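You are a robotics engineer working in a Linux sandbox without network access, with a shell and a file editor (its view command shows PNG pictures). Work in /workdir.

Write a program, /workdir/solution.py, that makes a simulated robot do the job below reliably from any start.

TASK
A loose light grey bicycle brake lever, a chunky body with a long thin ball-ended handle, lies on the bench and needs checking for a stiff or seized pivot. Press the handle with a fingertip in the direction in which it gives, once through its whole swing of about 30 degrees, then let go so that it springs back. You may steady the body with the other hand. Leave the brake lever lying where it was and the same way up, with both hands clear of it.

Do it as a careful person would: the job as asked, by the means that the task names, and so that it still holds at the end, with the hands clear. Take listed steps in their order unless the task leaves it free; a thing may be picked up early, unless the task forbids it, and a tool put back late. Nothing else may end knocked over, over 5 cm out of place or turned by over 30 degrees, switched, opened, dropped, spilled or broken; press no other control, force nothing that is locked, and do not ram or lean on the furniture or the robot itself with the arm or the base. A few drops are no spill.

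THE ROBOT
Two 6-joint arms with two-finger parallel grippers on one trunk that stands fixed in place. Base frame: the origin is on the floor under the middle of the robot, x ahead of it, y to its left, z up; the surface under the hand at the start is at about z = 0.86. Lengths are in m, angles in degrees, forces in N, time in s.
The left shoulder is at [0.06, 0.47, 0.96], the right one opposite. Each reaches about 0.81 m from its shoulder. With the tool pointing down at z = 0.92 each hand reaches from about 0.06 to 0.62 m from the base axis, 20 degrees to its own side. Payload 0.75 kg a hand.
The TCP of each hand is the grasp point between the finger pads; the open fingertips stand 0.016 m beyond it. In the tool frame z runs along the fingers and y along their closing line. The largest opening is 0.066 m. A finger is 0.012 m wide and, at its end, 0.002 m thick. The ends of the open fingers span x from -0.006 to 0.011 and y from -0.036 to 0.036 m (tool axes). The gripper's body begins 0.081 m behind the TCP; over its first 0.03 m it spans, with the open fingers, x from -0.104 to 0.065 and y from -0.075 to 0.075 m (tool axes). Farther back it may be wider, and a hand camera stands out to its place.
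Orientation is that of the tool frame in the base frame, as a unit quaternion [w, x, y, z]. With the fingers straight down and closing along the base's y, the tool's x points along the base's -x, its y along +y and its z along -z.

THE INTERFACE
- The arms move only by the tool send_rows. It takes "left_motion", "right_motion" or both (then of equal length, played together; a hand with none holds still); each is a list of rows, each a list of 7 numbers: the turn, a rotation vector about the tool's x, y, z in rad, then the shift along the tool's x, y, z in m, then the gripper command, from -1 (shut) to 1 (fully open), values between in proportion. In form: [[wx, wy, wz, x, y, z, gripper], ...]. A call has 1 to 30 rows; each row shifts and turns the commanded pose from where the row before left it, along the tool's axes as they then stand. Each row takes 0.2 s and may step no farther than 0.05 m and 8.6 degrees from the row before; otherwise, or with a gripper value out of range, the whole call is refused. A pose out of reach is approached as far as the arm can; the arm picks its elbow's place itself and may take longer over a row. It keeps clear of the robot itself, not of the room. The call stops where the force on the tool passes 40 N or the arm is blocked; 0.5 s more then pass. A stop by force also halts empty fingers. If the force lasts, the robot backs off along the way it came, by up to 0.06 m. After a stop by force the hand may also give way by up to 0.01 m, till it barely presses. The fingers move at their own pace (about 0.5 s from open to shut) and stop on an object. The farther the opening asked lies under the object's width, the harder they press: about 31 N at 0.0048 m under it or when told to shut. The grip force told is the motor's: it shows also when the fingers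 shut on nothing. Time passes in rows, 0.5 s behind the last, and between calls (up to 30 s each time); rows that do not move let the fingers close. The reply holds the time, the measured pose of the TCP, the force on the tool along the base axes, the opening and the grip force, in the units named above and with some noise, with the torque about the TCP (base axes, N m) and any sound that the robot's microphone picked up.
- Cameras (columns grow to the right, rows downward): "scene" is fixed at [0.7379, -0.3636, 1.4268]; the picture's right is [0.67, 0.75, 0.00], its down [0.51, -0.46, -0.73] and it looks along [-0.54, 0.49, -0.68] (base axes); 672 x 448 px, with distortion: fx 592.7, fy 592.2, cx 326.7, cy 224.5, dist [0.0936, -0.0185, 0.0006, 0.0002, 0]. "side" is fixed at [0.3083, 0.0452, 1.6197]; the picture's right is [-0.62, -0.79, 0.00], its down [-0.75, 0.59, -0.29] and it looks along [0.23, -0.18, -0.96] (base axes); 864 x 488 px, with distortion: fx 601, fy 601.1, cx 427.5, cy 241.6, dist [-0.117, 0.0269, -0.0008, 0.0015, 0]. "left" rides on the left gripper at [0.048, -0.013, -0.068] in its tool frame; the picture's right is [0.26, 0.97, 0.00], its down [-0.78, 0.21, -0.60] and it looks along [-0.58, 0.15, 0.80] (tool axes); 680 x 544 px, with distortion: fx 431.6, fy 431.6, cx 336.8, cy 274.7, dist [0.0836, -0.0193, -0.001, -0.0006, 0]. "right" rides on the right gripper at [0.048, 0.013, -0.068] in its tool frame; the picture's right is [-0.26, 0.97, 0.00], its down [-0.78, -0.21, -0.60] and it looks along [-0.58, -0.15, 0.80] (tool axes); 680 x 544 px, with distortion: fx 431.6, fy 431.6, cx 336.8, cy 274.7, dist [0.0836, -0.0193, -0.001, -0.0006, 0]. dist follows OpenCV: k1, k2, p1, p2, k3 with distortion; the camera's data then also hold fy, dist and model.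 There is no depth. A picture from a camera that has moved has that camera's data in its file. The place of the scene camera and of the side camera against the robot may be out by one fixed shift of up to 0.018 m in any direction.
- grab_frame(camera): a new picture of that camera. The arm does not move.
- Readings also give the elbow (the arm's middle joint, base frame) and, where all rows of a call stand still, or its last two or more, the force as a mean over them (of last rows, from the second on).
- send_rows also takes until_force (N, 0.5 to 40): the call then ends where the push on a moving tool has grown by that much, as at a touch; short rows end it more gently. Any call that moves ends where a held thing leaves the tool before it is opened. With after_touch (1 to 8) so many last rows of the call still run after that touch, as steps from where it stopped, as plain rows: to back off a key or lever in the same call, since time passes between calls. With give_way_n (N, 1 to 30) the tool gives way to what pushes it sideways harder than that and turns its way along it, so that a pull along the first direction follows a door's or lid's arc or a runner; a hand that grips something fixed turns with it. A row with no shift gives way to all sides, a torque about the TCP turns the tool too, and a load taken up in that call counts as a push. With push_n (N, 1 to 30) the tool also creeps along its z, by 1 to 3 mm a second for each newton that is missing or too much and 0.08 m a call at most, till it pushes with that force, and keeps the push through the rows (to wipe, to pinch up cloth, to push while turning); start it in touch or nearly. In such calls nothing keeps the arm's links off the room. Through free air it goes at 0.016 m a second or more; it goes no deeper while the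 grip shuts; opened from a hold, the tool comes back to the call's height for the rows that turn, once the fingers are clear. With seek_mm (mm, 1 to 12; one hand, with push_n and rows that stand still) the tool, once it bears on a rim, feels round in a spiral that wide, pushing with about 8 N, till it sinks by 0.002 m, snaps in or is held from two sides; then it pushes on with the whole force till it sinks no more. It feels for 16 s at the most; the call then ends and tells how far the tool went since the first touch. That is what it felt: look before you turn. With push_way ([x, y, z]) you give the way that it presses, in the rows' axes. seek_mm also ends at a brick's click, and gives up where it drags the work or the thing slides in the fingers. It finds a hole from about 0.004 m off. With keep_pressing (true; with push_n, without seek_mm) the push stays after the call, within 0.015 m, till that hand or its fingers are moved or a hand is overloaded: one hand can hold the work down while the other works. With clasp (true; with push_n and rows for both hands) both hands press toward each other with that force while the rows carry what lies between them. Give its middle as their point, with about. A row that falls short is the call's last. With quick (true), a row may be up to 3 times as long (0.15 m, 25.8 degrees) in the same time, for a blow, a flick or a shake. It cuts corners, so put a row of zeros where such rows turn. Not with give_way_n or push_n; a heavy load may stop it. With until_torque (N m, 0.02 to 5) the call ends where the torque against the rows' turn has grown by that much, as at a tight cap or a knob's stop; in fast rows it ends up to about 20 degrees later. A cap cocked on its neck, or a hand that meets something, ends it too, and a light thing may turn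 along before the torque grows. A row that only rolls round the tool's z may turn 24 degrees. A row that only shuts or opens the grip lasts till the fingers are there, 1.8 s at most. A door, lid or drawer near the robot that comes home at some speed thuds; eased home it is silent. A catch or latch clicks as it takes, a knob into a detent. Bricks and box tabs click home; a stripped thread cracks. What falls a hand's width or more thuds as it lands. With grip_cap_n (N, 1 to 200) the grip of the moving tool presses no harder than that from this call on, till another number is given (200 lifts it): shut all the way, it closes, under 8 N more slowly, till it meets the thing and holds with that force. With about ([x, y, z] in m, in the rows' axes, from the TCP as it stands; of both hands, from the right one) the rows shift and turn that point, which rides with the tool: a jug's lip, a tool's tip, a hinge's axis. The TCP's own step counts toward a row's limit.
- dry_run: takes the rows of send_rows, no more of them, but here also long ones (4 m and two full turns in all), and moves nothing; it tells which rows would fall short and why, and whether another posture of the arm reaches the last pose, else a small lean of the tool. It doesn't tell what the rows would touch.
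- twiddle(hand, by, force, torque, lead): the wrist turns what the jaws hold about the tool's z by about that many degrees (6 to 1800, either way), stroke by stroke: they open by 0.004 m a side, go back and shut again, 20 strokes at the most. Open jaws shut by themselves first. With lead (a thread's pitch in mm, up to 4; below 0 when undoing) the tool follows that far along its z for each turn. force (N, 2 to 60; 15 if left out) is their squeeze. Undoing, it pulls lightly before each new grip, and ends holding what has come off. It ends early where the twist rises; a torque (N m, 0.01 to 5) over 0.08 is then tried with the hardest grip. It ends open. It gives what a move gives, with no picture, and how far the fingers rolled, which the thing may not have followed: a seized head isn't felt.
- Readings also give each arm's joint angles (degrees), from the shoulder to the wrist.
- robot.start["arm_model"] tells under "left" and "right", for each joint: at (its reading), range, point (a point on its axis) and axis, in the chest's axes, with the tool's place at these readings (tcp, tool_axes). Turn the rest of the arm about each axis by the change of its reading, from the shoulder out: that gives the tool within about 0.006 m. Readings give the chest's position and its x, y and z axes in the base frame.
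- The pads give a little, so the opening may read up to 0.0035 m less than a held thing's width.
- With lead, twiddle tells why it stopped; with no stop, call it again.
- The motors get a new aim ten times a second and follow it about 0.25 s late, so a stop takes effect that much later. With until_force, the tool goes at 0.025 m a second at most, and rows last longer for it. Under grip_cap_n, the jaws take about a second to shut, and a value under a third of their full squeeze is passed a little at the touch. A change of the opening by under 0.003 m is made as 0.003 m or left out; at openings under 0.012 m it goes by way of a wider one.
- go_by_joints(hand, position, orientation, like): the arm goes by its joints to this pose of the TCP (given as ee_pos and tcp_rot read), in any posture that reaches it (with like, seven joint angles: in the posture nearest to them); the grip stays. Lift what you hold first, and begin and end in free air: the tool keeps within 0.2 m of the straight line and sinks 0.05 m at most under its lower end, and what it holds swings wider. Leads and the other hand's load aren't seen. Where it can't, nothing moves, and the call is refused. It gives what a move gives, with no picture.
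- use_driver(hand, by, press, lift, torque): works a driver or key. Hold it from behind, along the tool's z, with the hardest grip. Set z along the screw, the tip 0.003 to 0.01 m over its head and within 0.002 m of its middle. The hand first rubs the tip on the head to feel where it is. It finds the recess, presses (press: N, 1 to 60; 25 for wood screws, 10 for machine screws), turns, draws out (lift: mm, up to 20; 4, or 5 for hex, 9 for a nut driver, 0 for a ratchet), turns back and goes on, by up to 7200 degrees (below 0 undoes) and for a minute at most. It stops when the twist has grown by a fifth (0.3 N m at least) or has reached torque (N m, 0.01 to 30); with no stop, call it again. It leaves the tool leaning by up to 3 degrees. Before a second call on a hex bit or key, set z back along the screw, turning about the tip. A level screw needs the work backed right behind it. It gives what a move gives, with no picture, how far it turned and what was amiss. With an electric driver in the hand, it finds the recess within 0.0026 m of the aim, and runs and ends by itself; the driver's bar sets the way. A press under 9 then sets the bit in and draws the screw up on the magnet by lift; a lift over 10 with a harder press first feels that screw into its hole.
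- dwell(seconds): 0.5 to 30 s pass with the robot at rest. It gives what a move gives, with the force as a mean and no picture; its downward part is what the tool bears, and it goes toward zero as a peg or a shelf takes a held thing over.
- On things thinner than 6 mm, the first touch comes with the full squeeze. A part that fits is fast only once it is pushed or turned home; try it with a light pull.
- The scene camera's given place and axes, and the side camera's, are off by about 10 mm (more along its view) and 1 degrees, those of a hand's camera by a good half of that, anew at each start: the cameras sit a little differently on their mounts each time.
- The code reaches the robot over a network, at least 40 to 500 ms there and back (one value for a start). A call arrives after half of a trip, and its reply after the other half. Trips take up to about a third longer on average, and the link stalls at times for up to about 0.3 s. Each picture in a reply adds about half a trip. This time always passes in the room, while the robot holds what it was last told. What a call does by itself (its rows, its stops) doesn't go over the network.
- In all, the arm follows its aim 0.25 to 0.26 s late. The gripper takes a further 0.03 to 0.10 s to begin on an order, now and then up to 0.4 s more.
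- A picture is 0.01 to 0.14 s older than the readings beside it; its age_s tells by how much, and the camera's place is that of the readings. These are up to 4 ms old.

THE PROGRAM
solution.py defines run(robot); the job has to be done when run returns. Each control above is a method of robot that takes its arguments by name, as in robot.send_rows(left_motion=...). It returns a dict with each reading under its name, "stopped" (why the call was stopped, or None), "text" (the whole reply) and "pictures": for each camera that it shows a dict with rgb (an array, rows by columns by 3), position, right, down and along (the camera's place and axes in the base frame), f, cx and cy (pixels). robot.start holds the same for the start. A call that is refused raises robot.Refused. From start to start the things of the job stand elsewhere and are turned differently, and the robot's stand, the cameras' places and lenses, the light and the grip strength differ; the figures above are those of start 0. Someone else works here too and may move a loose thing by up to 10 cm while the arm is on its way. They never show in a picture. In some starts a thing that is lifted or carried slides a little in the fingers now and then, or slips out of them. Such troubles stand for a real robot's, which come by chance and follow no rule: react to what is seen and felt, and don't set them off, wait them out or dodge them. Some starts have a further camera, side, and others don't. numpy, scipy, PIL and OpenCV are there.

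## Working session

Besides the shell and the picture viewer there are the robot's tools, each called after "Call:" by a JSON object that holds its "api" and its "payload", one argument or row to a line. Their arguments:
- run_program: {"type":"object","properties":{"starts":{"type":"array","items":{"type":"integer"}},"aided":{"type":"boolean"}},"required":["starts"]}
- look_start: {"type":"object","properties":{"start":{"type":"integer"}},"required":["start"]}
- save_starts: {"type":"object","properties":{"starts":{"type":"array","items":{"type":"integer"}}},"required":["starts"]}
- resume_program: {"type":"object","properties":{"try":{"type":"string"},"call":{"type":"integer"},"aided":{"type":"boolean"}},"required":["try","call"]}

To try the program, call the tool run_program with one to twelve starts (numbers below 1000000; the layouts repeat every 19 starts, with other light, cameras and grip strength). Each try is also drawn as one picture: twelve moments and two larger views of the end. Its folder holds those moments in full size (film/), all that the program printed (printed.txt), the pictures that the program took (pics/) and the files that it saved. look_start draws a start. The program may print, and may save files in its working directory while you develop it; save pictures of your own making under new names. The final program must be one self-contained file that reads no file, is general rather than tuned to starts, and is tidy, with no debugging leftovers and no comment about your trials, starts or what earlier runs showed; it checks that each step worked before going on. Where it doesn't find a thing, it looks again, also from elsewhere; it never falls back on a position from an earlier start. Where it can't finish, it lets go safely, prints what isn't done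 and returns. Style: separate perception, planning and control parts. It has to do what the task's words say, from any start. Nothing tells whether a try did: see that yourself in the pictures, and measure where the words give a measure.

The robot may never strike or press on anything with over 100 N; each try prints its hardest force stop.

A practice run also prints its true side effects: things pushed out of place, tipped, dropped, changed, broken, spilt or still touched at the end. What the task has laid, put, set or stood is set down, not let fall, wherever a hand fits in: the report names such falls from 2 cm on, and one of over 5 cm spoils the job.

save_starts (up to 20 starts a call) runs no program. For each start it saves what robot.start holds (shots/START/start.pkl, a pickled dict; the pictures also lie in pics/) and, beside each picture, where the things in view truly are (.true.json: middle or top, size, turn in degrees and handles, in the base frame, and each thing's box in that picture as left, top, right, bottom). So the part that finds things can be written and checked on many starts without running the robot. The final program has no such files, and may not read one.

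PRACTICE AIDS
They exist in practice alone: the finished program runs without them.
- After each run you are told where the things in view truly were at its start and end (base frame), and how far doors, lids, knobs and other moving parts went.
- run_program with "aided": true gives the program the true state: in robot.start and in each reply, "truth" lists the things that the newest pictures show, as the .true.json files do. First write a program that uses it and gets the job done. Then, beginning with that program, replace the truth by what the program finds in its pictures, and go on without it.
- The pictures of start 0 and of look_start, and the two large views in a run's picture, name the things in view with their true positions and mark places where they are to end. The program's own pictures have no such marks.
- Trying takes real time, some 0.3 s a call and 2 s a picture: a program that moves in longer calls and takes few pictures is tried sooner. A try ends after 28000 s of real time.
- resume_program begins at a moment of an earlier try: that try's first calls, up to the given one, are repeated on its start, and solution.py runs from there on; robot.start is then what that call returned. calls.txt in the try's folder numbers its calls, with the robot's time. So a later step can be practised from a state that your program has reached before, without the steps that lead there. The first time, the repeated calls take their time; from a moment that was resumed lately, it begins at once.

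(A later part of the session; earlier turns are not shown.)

```bash
cd /workdir; ls; ls work; cat work/p0_head.py
```

```text
pics
runs
shots
solution.py
start0
work
clr.py
e2.py
exp_common.py
fitf.py
fitm.py
geo.py
jp.py
jp2.py
jp3.py
lib.py
model.pkl
o1.py
p0_head.py
p1_perc.py
sfm.pkl
sfm.py
sheet.py
sheet_scene.png
sheet_side.png
t1.py
x1.py
x2.py
x3.py
x4.py
x5.py
x6.py
x_ctrl.py
z.png
"""Check the pivot of a loose brake lever: steady its body, press its handle once, let go.

Parts: geometry and models, perception, planning, control, and the job itself.
Lengths are in metres and angles in degrees unless a name says otherwise.
"""
from dataclasses import dataclass, field, replace

import cv2
import numpy as np
from scipy.spatial.transform import Rotation

# ----------------------------------------------------------------------------
# Geometry and models
# ----------------------------------------------------------------------------

BENCH_Z = 0.86
UP = np.array([0.0, 0.0, 1.0])
FULL_OPENING = 0.066
SWING = 30.0


def rotation(vector):
    return Rotation.from_rotvec(vector, degrees=True).as_matrix()


def rotation_vector(matrix):
    return Rotation.from_matrix(matrix).as_rotvec(degrees=True)


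def about_z(angle):
    return rotation(UP * angle)


def unit(vector):
    return np.asarray(vector, float) / np.linalg.norm(vector)


def wrapped(angle):
    return (angle + 180.0) % 360.0 - 180.0


def bearing(vector):
    return np.degrees(np.arctan2(vector[1], vector[0]))


@dataclass(frozen=True)
class Pose:
    p: np.ndarray
    R: np.ndarray

    def __matmul__(self, other):
        return Pose(self.p + self.R @ other.p, self.R @ other.R)

    def inverse(self):
        return Pose(-self.R.T @ self.p, self.R.T)

    def apply(self, points):
        return np.asarray(points) @ self.R.T + self.p

    def shifted(self, shift):
        return Pose(self.p + shift, self.R)


def ring(centre, axis, radius):
    axis = unit(axis)
    u = unit(np.cross(axis, UP if abs(axis[2]) < 0.9 else (1, 0, 0)))
    t = np.linspace(0, 2 * np.pi, 16, endpoint=False)[:, None]
    return np.asarray(centre) + radius * (np.cos(t) * u + np.sin(t) * np.cross(axis, u))


def cylinder(a, b, radius):
    axis = np.subtract(b, a)
    return np.vstack([ring(a, axis, radius), ring(b, axis, radius)])


def prism(outline, low, high):
    return np.array([(x, y, z) for z in (low, high) for x, y in outline])


# The lever as convex pieces, in millimetres. Its frame has the origin on the bench
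# under the pivot, x from the clamp tube toward the tip of the plate's wing and z up.
# The handle gives clockwise as seen from above, away from the wing.
PLATE = np.array([(-35.7, 10.6), (-34.4, 1.6), (-22.0, -8.3), (-14.3, -12.0), (-6.7, -11.5),
                  (1.5, 12.8), (8.1, 19.2), (30.5, 19.5), (40.3, 22.9), (45.2, 31.9),
                  (39.6, 43.1), (26.9, 50.5), (14.4, 53.9), (3.4, 54.1), (-12.2, 49.6),
                  (-20.5, 44.6), (-28.3, 32.8)])
HANDLE_ROOT = np.array([(-19.6, 2.4), (-14.1, 14.2), (-1.7, 14.2), (22.2, 2.2), (34.3, -6.9),
                        (29.7, -16.4), (19.6, -17.0), (5.2, -13.6), (-14.9, -5.1)])
ROD_START, ROD_END = np.array([27.4, -9.7, 34.1]), np.array([127.0, -76.1, 54.4])
ROD_WAY = unit(ROD_END - ROD_START)
BODY = [piece / 1000 for piece in (
    prism(PLATE[[0, 1, 2, 3, 4, 5, 6, 14, 15, 16]], 22.9, 28.6),
    prism(PLATE[6:15], 22.9, 28.6),
    cylinder((-29.9, 37.7, 13.7), (-35.6, 1.1, 13.9), 12.2),
    cylinder((23.6, 37.2, 0.5), (23.6, 37.2, 31.9), 7.6),
    cylinder((0, 0, 0.5), (0, 0, 24), 5.6),
    cylinder((27.4, 45.8, 30.1), (39.8, 40.2, 39.8), 3.9),
    cylinder((37.7, 40.1, 37.2), (44.7, 26.6, 40.4), 2.9),
    cylinder((44.5, 25.9, 38.8), (44.5, 25.9, 43.3), 3.8))]
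HANDLE = [piece / 1000 for piece in (
    prism(HANDLE_ROOT, 29.9, 35.5),
    cylinder(ROD_START, ROD_END - 34 * ROD_WAY, 4.5),
    cylinder(ROD_END - 34 * ROD_WAY, ROD_END - 19 * ROD_WAY, 6.7),
    np.vstack([cylinder(ROD_END - 19 * ROD_WAY, ROD_END - 3.3 * ROD_WAY, 9.6),
               ring(ROD_END, ROD_WAY, 6.0)]))]
LEVER_MIDDLE = np.array([0.03, 0.0, 0.03])
FINGERTIP = np.array([0.0054, 0.0, 0.0154])


def lever_pieces(swing):
    turn = about_z(-swing)
    return BODY + [piece @ turn.T for piece in HANDLE]


def finger_pieces(opening, length=0.04):
    """Both fingers in the tool frame, from their tips back by that length."""
    tip = np.array([(x, y, 15.4) for x in (0.5, 10.3) for y in (-0.5, 1.1)]) / 1000
    back = np.array([(x, y, -24.0) for x in (-12.7, 18.6) for y in (2.8, 17.0)]) / 1000
    finger = np.vstack([tip, tip + (back - tip) * length / 0.0394]) + (0, opening / 2, 0)
    return [finger, finger * (1, -1, 1)]


@dataclass(frozen=True)
class Lever:
    """Where the lever lies, and how far its handle is pressed."""
    place: np.ndarray
    yaw: float
    swing: float = 0.0

    @property
    def pose(self):
        return Pose(self.place, about_z(self.yaw))
```

```bash
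cd /workdir; cat work/p1_perc.py
```

```text
# ----------------------------------------------------------------------------
# Perception
# ----------------------------------------------------------------------------

class View:
    """One picture with its lens, its stated pose and the maps that edges are sought in."""

    def __init__(self, picture):
        axes = np.array([picture["right"], picture["down"], picture["along"]], float).T
        self.pose = Pose(np.array(picture["position"], float), Rotation.from_matrix(axes).as_matrix())
        self.focal = np.array([picture["f"], picture.get("fy", picture["f"])])
        self.centre = np.array([picture["cx"], picture["cy"]])
        self.distortion = np.array(picture.get("dist", np.zeros(5)), float)
        self.colour = cv2.GaussianBlur(np.asarray(picture["rgb"], np.float32), (0, 0), 0.8)
        self.size = np.array(self.colour.shape[1::-1])
        # Wood is much warmer in colour than grey metal, in light as in shadow.
        self.warmth = np.log((self.colour[..., 0] + 4) / (self.colour[..., 2] + 4))
        self.hidden = np.zeros(self.warmth.shape, np.uint8)

    def project(self, points):
        """Pixels of points that are given in the camera's frame."""
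        xy = points[..., :2] / np.maximum(points[..., 2:], 0.005)
        x, y = xy[..., 0], xy[..., 1]
        r2 = np.minimum(x * x + y * y, 1.6)
        k1, k2, p1, p2, k3 = self.distortion
        gain = 1 + r2 * (k1 + r2 * (k2 + r2 * k3))
        bent = np.stack([x * gain + 2 * p1 * x * y + p2 * (r2 + 2 * x * x),
                         y * gain + p1 * (r2 + 2 * y * y) + 2 * p2 * x * y], -1)
        return np.clip(bent * self.focal + self.centre, -8000, 8000)

    def mask(self, pieces):
        mask = np.zeros(self.warmth.shape, np.uint8)
        for piece in pieces:
            fill_hull(mask, self.project(piece))
        return mask

    def hide(self, pieces):
        """Leave out what these pieces, given in the camera's frame, cover."""
        self.hidden |= cv2.dilate(self.mask(pieces), np.ones((9, 9), np.uint8))

    def lookup(self, image, pixels):
        column, row = np.clip(np.round(pixels).astype(int), 0, self.size - 1).T
        return image[row, column]


def fill_hull(image, pixels):
    hull = cv2.convexHull(pixels.astype(np.float32))[:, 0]
    cv2.fillConvexPoly(image, np.round(hull * 16).astype(np.int32), 1, cv2.LINE_8, 4)


def sample(image, pixels):
    pixels = pixels.astype(np.float32)
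    return cv2.remap(image, pixels[..., 0], pixels[..., 1], cv2.INTER_LINEAR, borderMode=cv2.BORDER_REPLICATE)


class Outline:
    """Points on the visible silhouette of convex pieces that are given in a camera's frame."""

    def __init__(self, view, pieces, spacing=3.0):
        corners = np.vstack(pieces)
        pixels = view.project(corners)
        rows, offset = [], 0
        for index, piece in enumerate(pieces):
            own = pixels[offset:offset + len(piece)].astype(np.float32)
            hull = cv2.convexHull(own, returnPoints=False).ravel() + offset
            offset += len(piece)
            sides = pixels[np.roll(hull, -1)] - pixels[hull]
            lengths = np.linalg.norm(sides, axis=1) + 1e-9
            ends = np.cumsum(lengths)
            along = np.arange(0, ends[-1], spacing)
            k = np.searchsorted(ends, along)
            rows.append(np.column_stack([hull[k], np.roll(hull, -1)[k], 1 - (ends[k] - along) / lengths[k],
                                         sides[k, 1] / lengths[k], -sides[k, 0] / lengths[k],
                                         np.full(len(k), index)]))
        self.rows = np.vstack(rows)
        at, covered = view.project(self.points(corners)), view.mask(pieces)
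        keep = (at > 5).all(1) & (at < view.size - 5).all(1) & (view.lookup(view.hidden, at) == 0)
        for distance in (2, 4):
            keep &= view.lookup(covered, at + distance * self.normals) == 0
        self.rows, self.pixels = self.rows[keep], at[keep]

    @property
    def normals(self):
        return self.rows[:, 3:5]

    @property
    def piece(self):
        return self.rows[:, 5].astype(int)

    def points(self, corners):
        share = self.rows[:, 2:3]
        return corners[self.rows[:, 0].astype(int)] * (1 - share) + corners[self.rows[:, 1].astype(int)] * share


def find_edges(view, outline, reach, cue, least_step):
    """Along each normal, the offset of the edge at which the cue rises outward, and whether there is one."""
    offsets = np.arange(-reach - 4, reach + 4.1, 0.5)
    pixels = outline.pixels[:, None] + offsets[None, :, None] * outline.normals[:, None]
    sums = np.cumsum(sample(cue, pixels), axis=1)
    colour = sample(view.colour, pixels)
    k = np.arange(8, len(offsets) - 8)
    step = ((sums[:, k + 7] - sums[:, k + 1]) - (sums[:, k - 2] - sums[:, k - 8])) / 6
    sharpness = np.linalg.norm(colour[:, k + 1] - colour[:, k - 1], axis=2)
    nearness = np.exp(-0.5 * (offsets[k] / reach) ** 2)
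    best = (np.clip(step, 0, 2 * least_step) ** 2 * np.sqrt(sharpness) * nearness).argmax(1)
    return offsets[k][best], step[np.arange(len(best)), best] > least_step


@dataclass
class Fit:
    values: np.ndarray
    sigma: np.ndarray
    shown: np.ndarray
    matched: np.ndarray

    def share(self, pieces=slice(None)):
        """How much of the outline of these pieces lies on edges in the picture."""
        return self.matched[pieces].sum() / max(self.shown[pieces].sum(), 1)


def fit_outline(view, pieces_at, guess, spread, reaches, cue, least_step, start=None):
    """Move a model till its silhouette lies on the picture's edges.

    pieces_at(values) gives the model in the camera's frame; guess and spread are the
    values' prior, and reaches the search ranges in pixels, one for each round.
    """
    guess, spread = np.array(guess, float), np.array(spread, float)
    values = guess.copy() if start is None else np.array(start, float)
    count = len(pieces_at(values))
    fit = Fit(values, spread, np.zeros(count), np.zeros(count))
    for reach in reaches:
        outline = Outline(view, pieces_at(values))
        if len(outline.rows) < 10:
            break
        offset, found = find_edges(view, outline, reach, cue, least_step)

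        def along_normals(trial):
            return (view.project(outline.points(np.vstack(pieces_at(trial)))) * outline.normals).sum(1)

        here = along_normals(values)
        slopes = np.column_stack([(along_normals(values + 0.001 * nudge) - here) / 0.001
                                  for nudge in np.diag(spread)])
        scale, change = max(1.0, reach / 3), np.zeros(len(values))
        for _ in range(4):
            weights = found / (1 + ((offset - slopes @ change) / scale) ** 2) / (2 * scale) ** 2
            normal = slopes.T @ (slopes * weights[:, None]) + np.eye(len(values))
            change = np.linalg.solve(normal, slopes.T @ (weights * offset) + (guess - values) / spread)
        values = values + change * spread
        close = found & (np.abs(offset - slopes @ change) < 1.6)
        fit = Fit(values, spread * np.sqrt(np.diag(np.linalg.inv(normal))),
                  np.bincount(outline.piece, minlength=count), np.bincount(outline.piece, close, count))
    return fit


def calibrate_mount(view, stated, opening):
    """The hand camera's true pose in the tool frame, from the fingers in its picture, or None."""
    fingers = finger_pieces(opening, 0.09)

    def mount_at(values):
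        return Pose(stated.p + values[:3], rotation(values[3:]) @ stated.R)

    def pieces_at(values):
        return [mount_at(values).inverse().apply(finger) for finger in fingers]

    brightness = np.log(view.colour[..., 0] + 12)
    view.hidden[int(0.8 * view.size[1]):] = 1
    fits = [fit_outline(view, pieces_at, np.zeros(6), [0.005] * 3 + [0.5] * 3,
                        (45, 35, 25, 15, 8, 5, 3, 3), brightness, 0.25, start=[x, 0, z, 0, 0, 0])
            for x, z in ((0, 0), (0.007, 0.007), (-0.007, -0.007), (0.007, -0.007), (-0.007, 0.007))]
    view.hidden[:] = 0
    best = max(fits, key=Fit.share)
    return mount_at(best.values) if min(best.share(0), best.share(1)) > 0.55 else None


BODY_PIECES, HANDLE_PIECES = slice(0, len(BODY)), slice(len(BODY), None)


@dataclass
class Sighting:
    """The lever as one picture shows it, with the turn that corrects the camera's stated axes."""
    lever: Lever
    skew: np.ndarray
    fit: Fit

    @property
    def quality(self):
        return min(self.fit.share(BODY_PIECES), self.fit.share(HANDLE_PIECES))

    @property
    def swing_sigma(self):
        return self.fit.sigma[4]


@dataclass(frozen=True)
class Doubt:
    """How far each part of a guess may be off."""
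    place: float = 0.02
    height: float = 0.005
    yaw: float = 8.0
    swing: float = 0.01
    skew: float = 1.0


def fit_lever(view, lever, doubt, reaches, carrier=None, skew=np.zeros(3), start=None):
    """Refine a guess of the lever in one view.

    carrier is (pose, mount): the camera sits at mount on that pose, whose axes are off by skew.
    """
    pose, mount = carrier or (view.pose, Pose(np.zeros(3), np.eye(3)))

    def pieces_at(values):
        camera = Pose(pose.p, rotation(values[5:]) @ pose.R) @ mount
        placed = camera.inverse() @ Pose(values[:3], about_z(values[3]))
        return [placed.apply(piece) for piece in lever_pieces(values[4])]

    def values_of(state):
        return [*state.place, state.yaw, state.swing, *skew]

    spread = [doubt.place, doubt.place, doubt.height, doubt.yaw, doubt.swing] + [doubt.skew] * 3
    fit = fit_outline(view, pieces_at, values_of(lever), spread, reaches, view.warmth, 0.12,
                      start=values_of(start or lever))
    return Sighting(Lever(fit.values[:3], fit.values[3], fit.values[4]), fit.values[5:], fit)


def search_lever(view, camera, middle, extent, count=4):
    """Rough places of the resting lever round a point: grey in its shape, with wood all round."""
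    cell, level, half = 0.002, BENCH_Z + 0.03, 100
    steps = np.arange(-extent - 0.15, extent + 0.15, cell)
    x, y = np.meshgrid(middle[0] + steps, middle[1] + steps)
    inside_camera = camera.inverse().apply(np.stack([x, y, np.full_like(x, level)], -1))
    pixels = view.project(inside_camera)
    seen = (pixels > 0).all(-1) & (pixels < view.size - 1).all(-1) & (inside_camera[..., 2] > 0.03)
    seen &= sample(view.hidden, pixels) == 0
    if seen.sum() < 500:
        return []
    warmth, light = sample(view.warmth, pixels), sample(view.colour, pixels).mean(-1)
    wood = seen & (light > np.median(light[seen])) & (warmth > np.percentile(warmth[seen], 40))
    wood_warmth = np.median(warmth[wood if wood.any() else seen])
    grey = np.clip((wood_warmth - warmth - 0.15) / 0.25, 0, 1)
    grey = np.where(seen, grey - 0.5, 0).astype(np.float32)

    def footprint(pieces, pose):
        stencil = np.zeros((2 * half + 1, 2 * half + 1), np.uint8)
        for piece in pieces:
            rays = pose.apply(piece) - camera.p
            on_level = camera.p + rays * ((level - camera.p[2]) / np.minimum(rays[:, 2:], -0.01))
            fill_hull(stencil, np.clip((on_level[:, :2] - pose.p[:2]) / cell + half, -500, 500))
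        return stencil

    best, best_yaw = np.full(grey.shape, -9.0), np.zeros(grey.shape)
    for yaw in range(-180, 180, 5):
        pose = Pose(np.array([*middle[:2], BENCH_Z]), about_z(yaw))
        body, rod = footprint(BODY + HANDLE[:1], pose), footprint(HANDLE[1:], pose)
        margin = 1 - cv2.dilate(body | rod, np.ones((3, 3), np.uint8))
        scores = []
        for part in (body, rod):
            around = cv2.dilate(part, np.ones((11, 11), np.uint8)) & margin
            kernel = part / max(part.sum(), 1) - around / max(around.sum(), 1)
            scores.append(cv2.filter2D(grey, -1, kernel.astype(np.float32), borderType=cv2.BORDER_CONSTANT))
        score = scores[0] + scores[1] + np.minimum(*scores)
        best_yaw[score > best] = yaw
        best = np.maximum(best, score)
    best[np.maximum(abs(x - middle[0]), abs(y - middle[1])) > extent] = -9
    found = []
    for _ in range(count):
        peak = np.unravel_index(best.argmax(), best.shape)
        found.append(Lever(np.array([x[peak], y[peak], BENCH_Z]), best_yaw[peak]))
        best[np.hypot(x - x[peak], y - y[peak]) < 0.025] = -9
    return found


def locate_lever(view, middle=(0.48, 0.03), extent=0.35):
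    """The resting lever in a fixed camera's view, or None."""
    sightings = [fit_lever(view, rough, Doubt(height=0.008, skew=0.7), (10, 8, 6, 4, 3, 3))
                 for rough in search_lever(view, view.pose, middle, extent)]
    sightings = [s for s in sightings if s.quality > 0.45 and s.fit.matched.sum() > 50]
    return max(sightings, key=lambda s: s.fit.share(), default=None)
```

```bash
cd /workdir; cat work/x_ctrl.py; echo -----------; cat work/x6.py
```

```text
import pickle
np.set_printoptions(precision=1, suppress=True, linewidth=200)
JOINTS = [0, 1, 3, 4, 5, 6]
def tool_axes(heading,lean,roll=0.):
    return about_z(heading)@rotation([0,-lean,0])@np.diag([-1.,1,-1])@about_z(roll)
def tip_pose(tip,R): return Pose(np.array(tip)-R@FINGERTIP,R)
def between(a,b,t): return Pose(a.p+(b.p-a.p)*t,a.R@rotation(rotation_vector(a.R.T@b.R)*t))
def steps(a,b,step,turn):
    n=max(1,int(np.ceil(max(np.linalg.norm(b.p-a.p)/step,np.linalg.norm(rotation_vector(a.R.T@b.R))/turn))))
    return [between(a,b,k/n) for k in range(1,n+1)]
class Kinematics:
    def __init__(s,model,tcp):
        s.at=np.array(model['at'])[JOINTS]; s.axes=[unit(model['axis'][j]) for j in JOINTS]
        s.points=np.array(model['point'])[JOINTS]+tcp-model['tcp']
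        s.tool=Pose(tcp,Rotation.from_matrix(np.array(model['tool_axes']).T).as_matrix())
    def forward(s,q):
        T=Pose(np.zeros(3),np.eye(3)); L=[]
        for a,c,d in zip(s.axes,s.points,q-s.at):
            L.append((T.R@a,T.apply(c))); R=rotation(a*d); T=T@Pose(c-R@c,R)
        P=T@s.tool
        return P,np.array([[*np.radians(np.cross(a,P.p-c)),*a] for a,c in L]).T
    def inverse(s,P,q):
        for _ in range(8):
            C,J=s.forward(q); d=np.linalg.solve(J,[*(P.p-C.p),*rotation_vector(P.R@C.R.T)])
            q=q+d*min(1,8/max(abs(d).max(),1e-9)); q[2]=max(q[2],8)
            if abs(d).max()<.005: break
        return q
    def stretch(s,P): return np.linalg.norm(P.p-0.1997*P.R[:,2]-s.points[1])
STD=('time_s','left_','right_','chest','stops so far')
def extra(r): return [l for l in r['text'].split('\n') if not l.startswith(STD) and 'joints allow' not in l]
LOG=[];HANDS=[]
TRAIL=np.array([[-.15,-.6,-.6,-.15,0,-.1],[.2,1.7,.5,.3,.45,.25]])
SLACK=np.array([.5,1.,1.,.5,.6,.5])
def q2R(q): return Rotation.from_quat([q[1],q[2],q[3],q[0]]).as_matrix()
def tr(r):
    T={t['name']:t for t in r.get('truth',[])}
    return (T.get('brake lever arm',{}).get('now'),*[T.get('brake lever',{}).get(k) for k in('centre','yaw','tilt')])
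class Hand:
    def __init__(s,robot,name):
        s.robot=robot; s.name=name; r=robot.start; HANDS.append(s)
        s.kin=Kinematics(r['arm_model'][name],np.array(r[name+'_ee_pos']))
        s.take(r); s.aim=s.read; s.grip=1.; s.trail=TRAIL.copy()
        v=View(robot.start['pictures'][name]); s.stated=s.read.inverse()@v.pose
        s.mount=calibrate_mount(v,s.stated,s.opening); s.skew=np.zeros(3); s.lever=None
    def take(s,r):
        s.last=r; s.read=Pose(np.array(r[s.name+'_ee_pos']),q2R(r[s.name+'_tcp_rot'])); s.opening=r[s.name+'_width']; s.force=np.array(r[s.name+'_wrist_force'])
        s.q=s.kin.inverse(s.read,np.array(r[s.name+'_joint angles'])[JOINTS])
    def send(s,aims):
        rows=[];cur=s.aim;poses=[]
        for a in aims:
            for b in steps(cur,a,.045,8):
                rows.append([*map(float,np.radians(rotation_vector(cur.R.T@b.R))),*map(float,cur.R.T@(b.p-cur.p)),float(s.grip)]); cur=b; poses.append(b)
        for k in range(0,len(rows),30):
            r=s.robot.send_rows(**{s.name+'_motion':rows[k:k+30]}); s.aim=poses[k:k+30][-1]
            for h in HANDS: h.take(r)
            if r['stopped']:
                for h in HANDS: h.aim=h.read
                return False
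        return True
    def follow(s,poses,tag='',slack=1):
        q=s.q; lag=np.clip(q-s.kin.inverse(s.aim,q),-4,4); aims=[]; way=np.zeros(6); anchor=q
        for P in poses:
            q=s.kin.inverse(P,q); moved=abs(q-anchor)>.08
            way=np.where(moved,np.sign(q-anchor),way); anchor=np.where(moved,q,anchor)
            lag=np.where(way>0,s.trail[0],np.where(way<0,s.trail[1],lag))
            aims.append(s.kin.forward(q-lag)[0])
        ok=s.send(aims+aims[-1:])
        lag=s.q-s.kin.inverse(s.aim,s.q)
        if ok:
            for k,m in enumerate((way>0,way<0)): s.trail[k,m]=np.clip(lag,TRAIL[k]-slack*SLACK,TRAIL[k]+slack*SLACK)[m]
        r=s.last; G=poses[-1]
        print(f"t{r['time_s']:.1f} {s.name[0]} {tag} err {(s.read.p-G.p)*1e3} {rotation_vector(s.read.R@G.R.T)} lag {lag} wd {s.kin.stretch(s.read):.3f} F {s.force.round()} w {s.opening*1e3:.1f}",r['stopped'] or '',extra(r) or '')
        return ok
    def move(s,goal,tag='',step=.025,**k): return s.follow(steps(s.read,goal,step,6),tag,**k)
    def fingers(s,opening,n=6):
        s.grip=2*opening/FULL_OPENING-1; s.send([s.aim]*n); print('  grip',s.name,s.opening,s.last[s.name+'_finger_force'],s.last['stopped'] or '')
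    def to_read(s,local):
        g=s.lever.pose@local; return Pose(g.p,rotation(-s.skew)@g.R)
    def local(s): return s.lever.pose.inverse()@Pose(s.read.p,rotation(s.skew)@s.read.R)
    def look(s,doubt=None,tag='',keep=True,guess=None):
        r=s.robot.grab_frame(camera=s.name); v=View(r['pictures'][s.name]); tool=v.pose@s.stated.inverse()
        if s.mount is None: s.mount=calibrate_mount(v,s.stated,s.opening)
        v.hide([s.mount.inverse().apply(f) for f in finger_pieces(s.opening,0.08)])
        guess=guess or s.lever
        if doubt is None:
            cam=Pose(tool.p,rotation(s.skew)@tool.R)@s.mount
            gs=[fit_lever(v,c,Doubt(.02,.012,5,.01,4),(24,18,12,8,6,4,3,3),(tool,s.mount),s.skew) for c in search_lever(v,cam,guess.place,0.12,3)]
            g=max(gs,key=lambda g:g.fit.share())
        else: g=fit_lever(v,guess,doubt,(30,22,16,12,8,6,4,3,3),(tool,s.mount),s.skew)
        if keep: s.lever,s.skew=g.lever,g.skew
        print(f"     look{len(LOG)} {s.name[0]} {tag} {g.lever.place*1e3} yaw {g.lever.yaw:.1f} sw {g.lever.swing:.1f}+-{g.swing_sigma:.1f} skew {g.skew} q {g.fit.share(BODY_PIECES):.2f} {g.fit.share(HANDLE_PIECES):.2f} n{g.fit.matched.sum():.0f} tip {s.local().apply(FINGERTIP)*1e3} T {tr(r)}")
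        cam=Pose(tool.p,rotation(g.skew)@tool.R)@s.mount; im=np.ascontiguousarray(r['pictures'][s.name]['rgb'][...,::-1])
        for p in Outline(v,[(cam.inverse()@g.lever.pose).apply(q) for q in lever_pieces(g.lever.swing)]).pixels: cv2.circle(im,tuple(int(a) for a in np.round(p*16)),10,(0,255,0),-1,16,4)
        cv2.putText(im,f'{len(LOG)} {s.name} {tag}',(5,25),0,.8,(0,255,255),2); cv2.imwrite(f'ov{len(LOG):02d}.jpg',im); LOG.append(0)
        return g
    def servo(s,local,tag,tol=.002,n=3,step=.01):
        for i in range(n):
            s.move(s.to_read(local),tag,step)
            s.look(Doubt(.006,.006,1.5,.01,1.5),tag)
            if np.linalg.norm(s.local().p-local.p)<tol: break
def truth(robot,tag=''): print('   TRUTH',tag,tr(robot.grab_frame(camera='scene')))

def axes2(lean_to,lean,y_way):
    z=tool_axes(lean_to,lean)[:,2]; y=about_z(y_way)[:,0]; y=unit(y-UP*(y@z)/z[2]); return np.column_stack([np.cross(y,z),y,z])
-----------
def run(robot):
    L,R=Hand(robot,'left'),Hand(robot,'right')
    lever=locate_lever(View(robot.start['pictures']['scene'])).lever; lever=replace(lever,place=np.array([*lever.place[:2],BENCH_Z]))
    L.lever=R.lever=lever
    n=np.array([.555,.832,0]); c=(ROD_START+78*ROD_WAY)/1e3
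    L.move(Pose(np.array([.3,.25,1.05]),tool_axes(-9,30,90)))
    axr=tool_axes(56,22,90)
    R.move(R.to_read(tip_pose([0.0,0.0,0.15],axr)),'view'); R.look()
    R.move(R.to_read(tip_pose([0.07,-0.14,0.15],axr)),'park')
    axr=axes2(85,25,56+180*(axr[:,1]@n<0))
    h=13; axl=tool_axes(h,30,180); g=about_z(h)@[-.0118,.0196,.010]; fw=about_z(h)[:,0]
    L.move(L.to_read(tip_pose(g+[-0.02,0,0.10],tool_axes(-5,30,170))),'view'); L.look()
    L.servo(tip_pose(g-fw*.03+[0,0,0.035],axl),'above',n=2,tol=.0015)
    L.servo(tip_pose(g-fw*.025+[0,0,0.002],axl),'behind',n=2)
    L.servo(tip_pose(g,axl),'in',n=3,tol=.0015)
    L.fingers(0,8); L.look(Doubt(.006,.006,3,.01,1.5),'held')
    print('       left F',L.last['left_wrist_force'],L.last['left_moment'])
    R.fingers(.04,2)
    far=lambda tip,R_:tip_pose(tip-R_[:,1]*np.sign(R_[:,1]@n)*0.02,R_)
    tip=c+n*0.016-[0,0,0.014]
    R.servo(far(tip+[0,0,0.05],axr),'above',n=1)
    R.servo(far(tip,axr),'down',n=2)
    base=R.lever.pose; P0=R.local(); sk=R.skew
    def at(a):
        G=base@Pose(np.zeros(3),about_z(-a))@P0; return Pose(G.p,rotation(-sk)@G.R)
    for a in range(5,66,5):
        if not R.move(at(a),'push%d'%a,step=.003,slack=3): break
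        print('       left F',R.last['left_wrist_force'],R.last['left_moment'],R.last['left_width'],R.last['left_finger_force'],R.last['left_joint angles'])
        g=L.look(Doubt(.003,.003,3,6,1),'swing')
        T=tr(robot.grab_frame(camera='left'))
        if T[0]>29.5 or T[2]<-90-25: break
    for b in range(a-10,-6,-10):
        R.move(at(max(b,0)),'back',step=.003,slack=3); g=L.look(Doubt(.003,.003,4,10,1),'swing')
    R.move(R.read.shifted(UP*0.08),'up')
    L.fingers(.066)
    L.move(L.read.shifted(UP*0.04-fw*.04),'up'); truth(robot)
```

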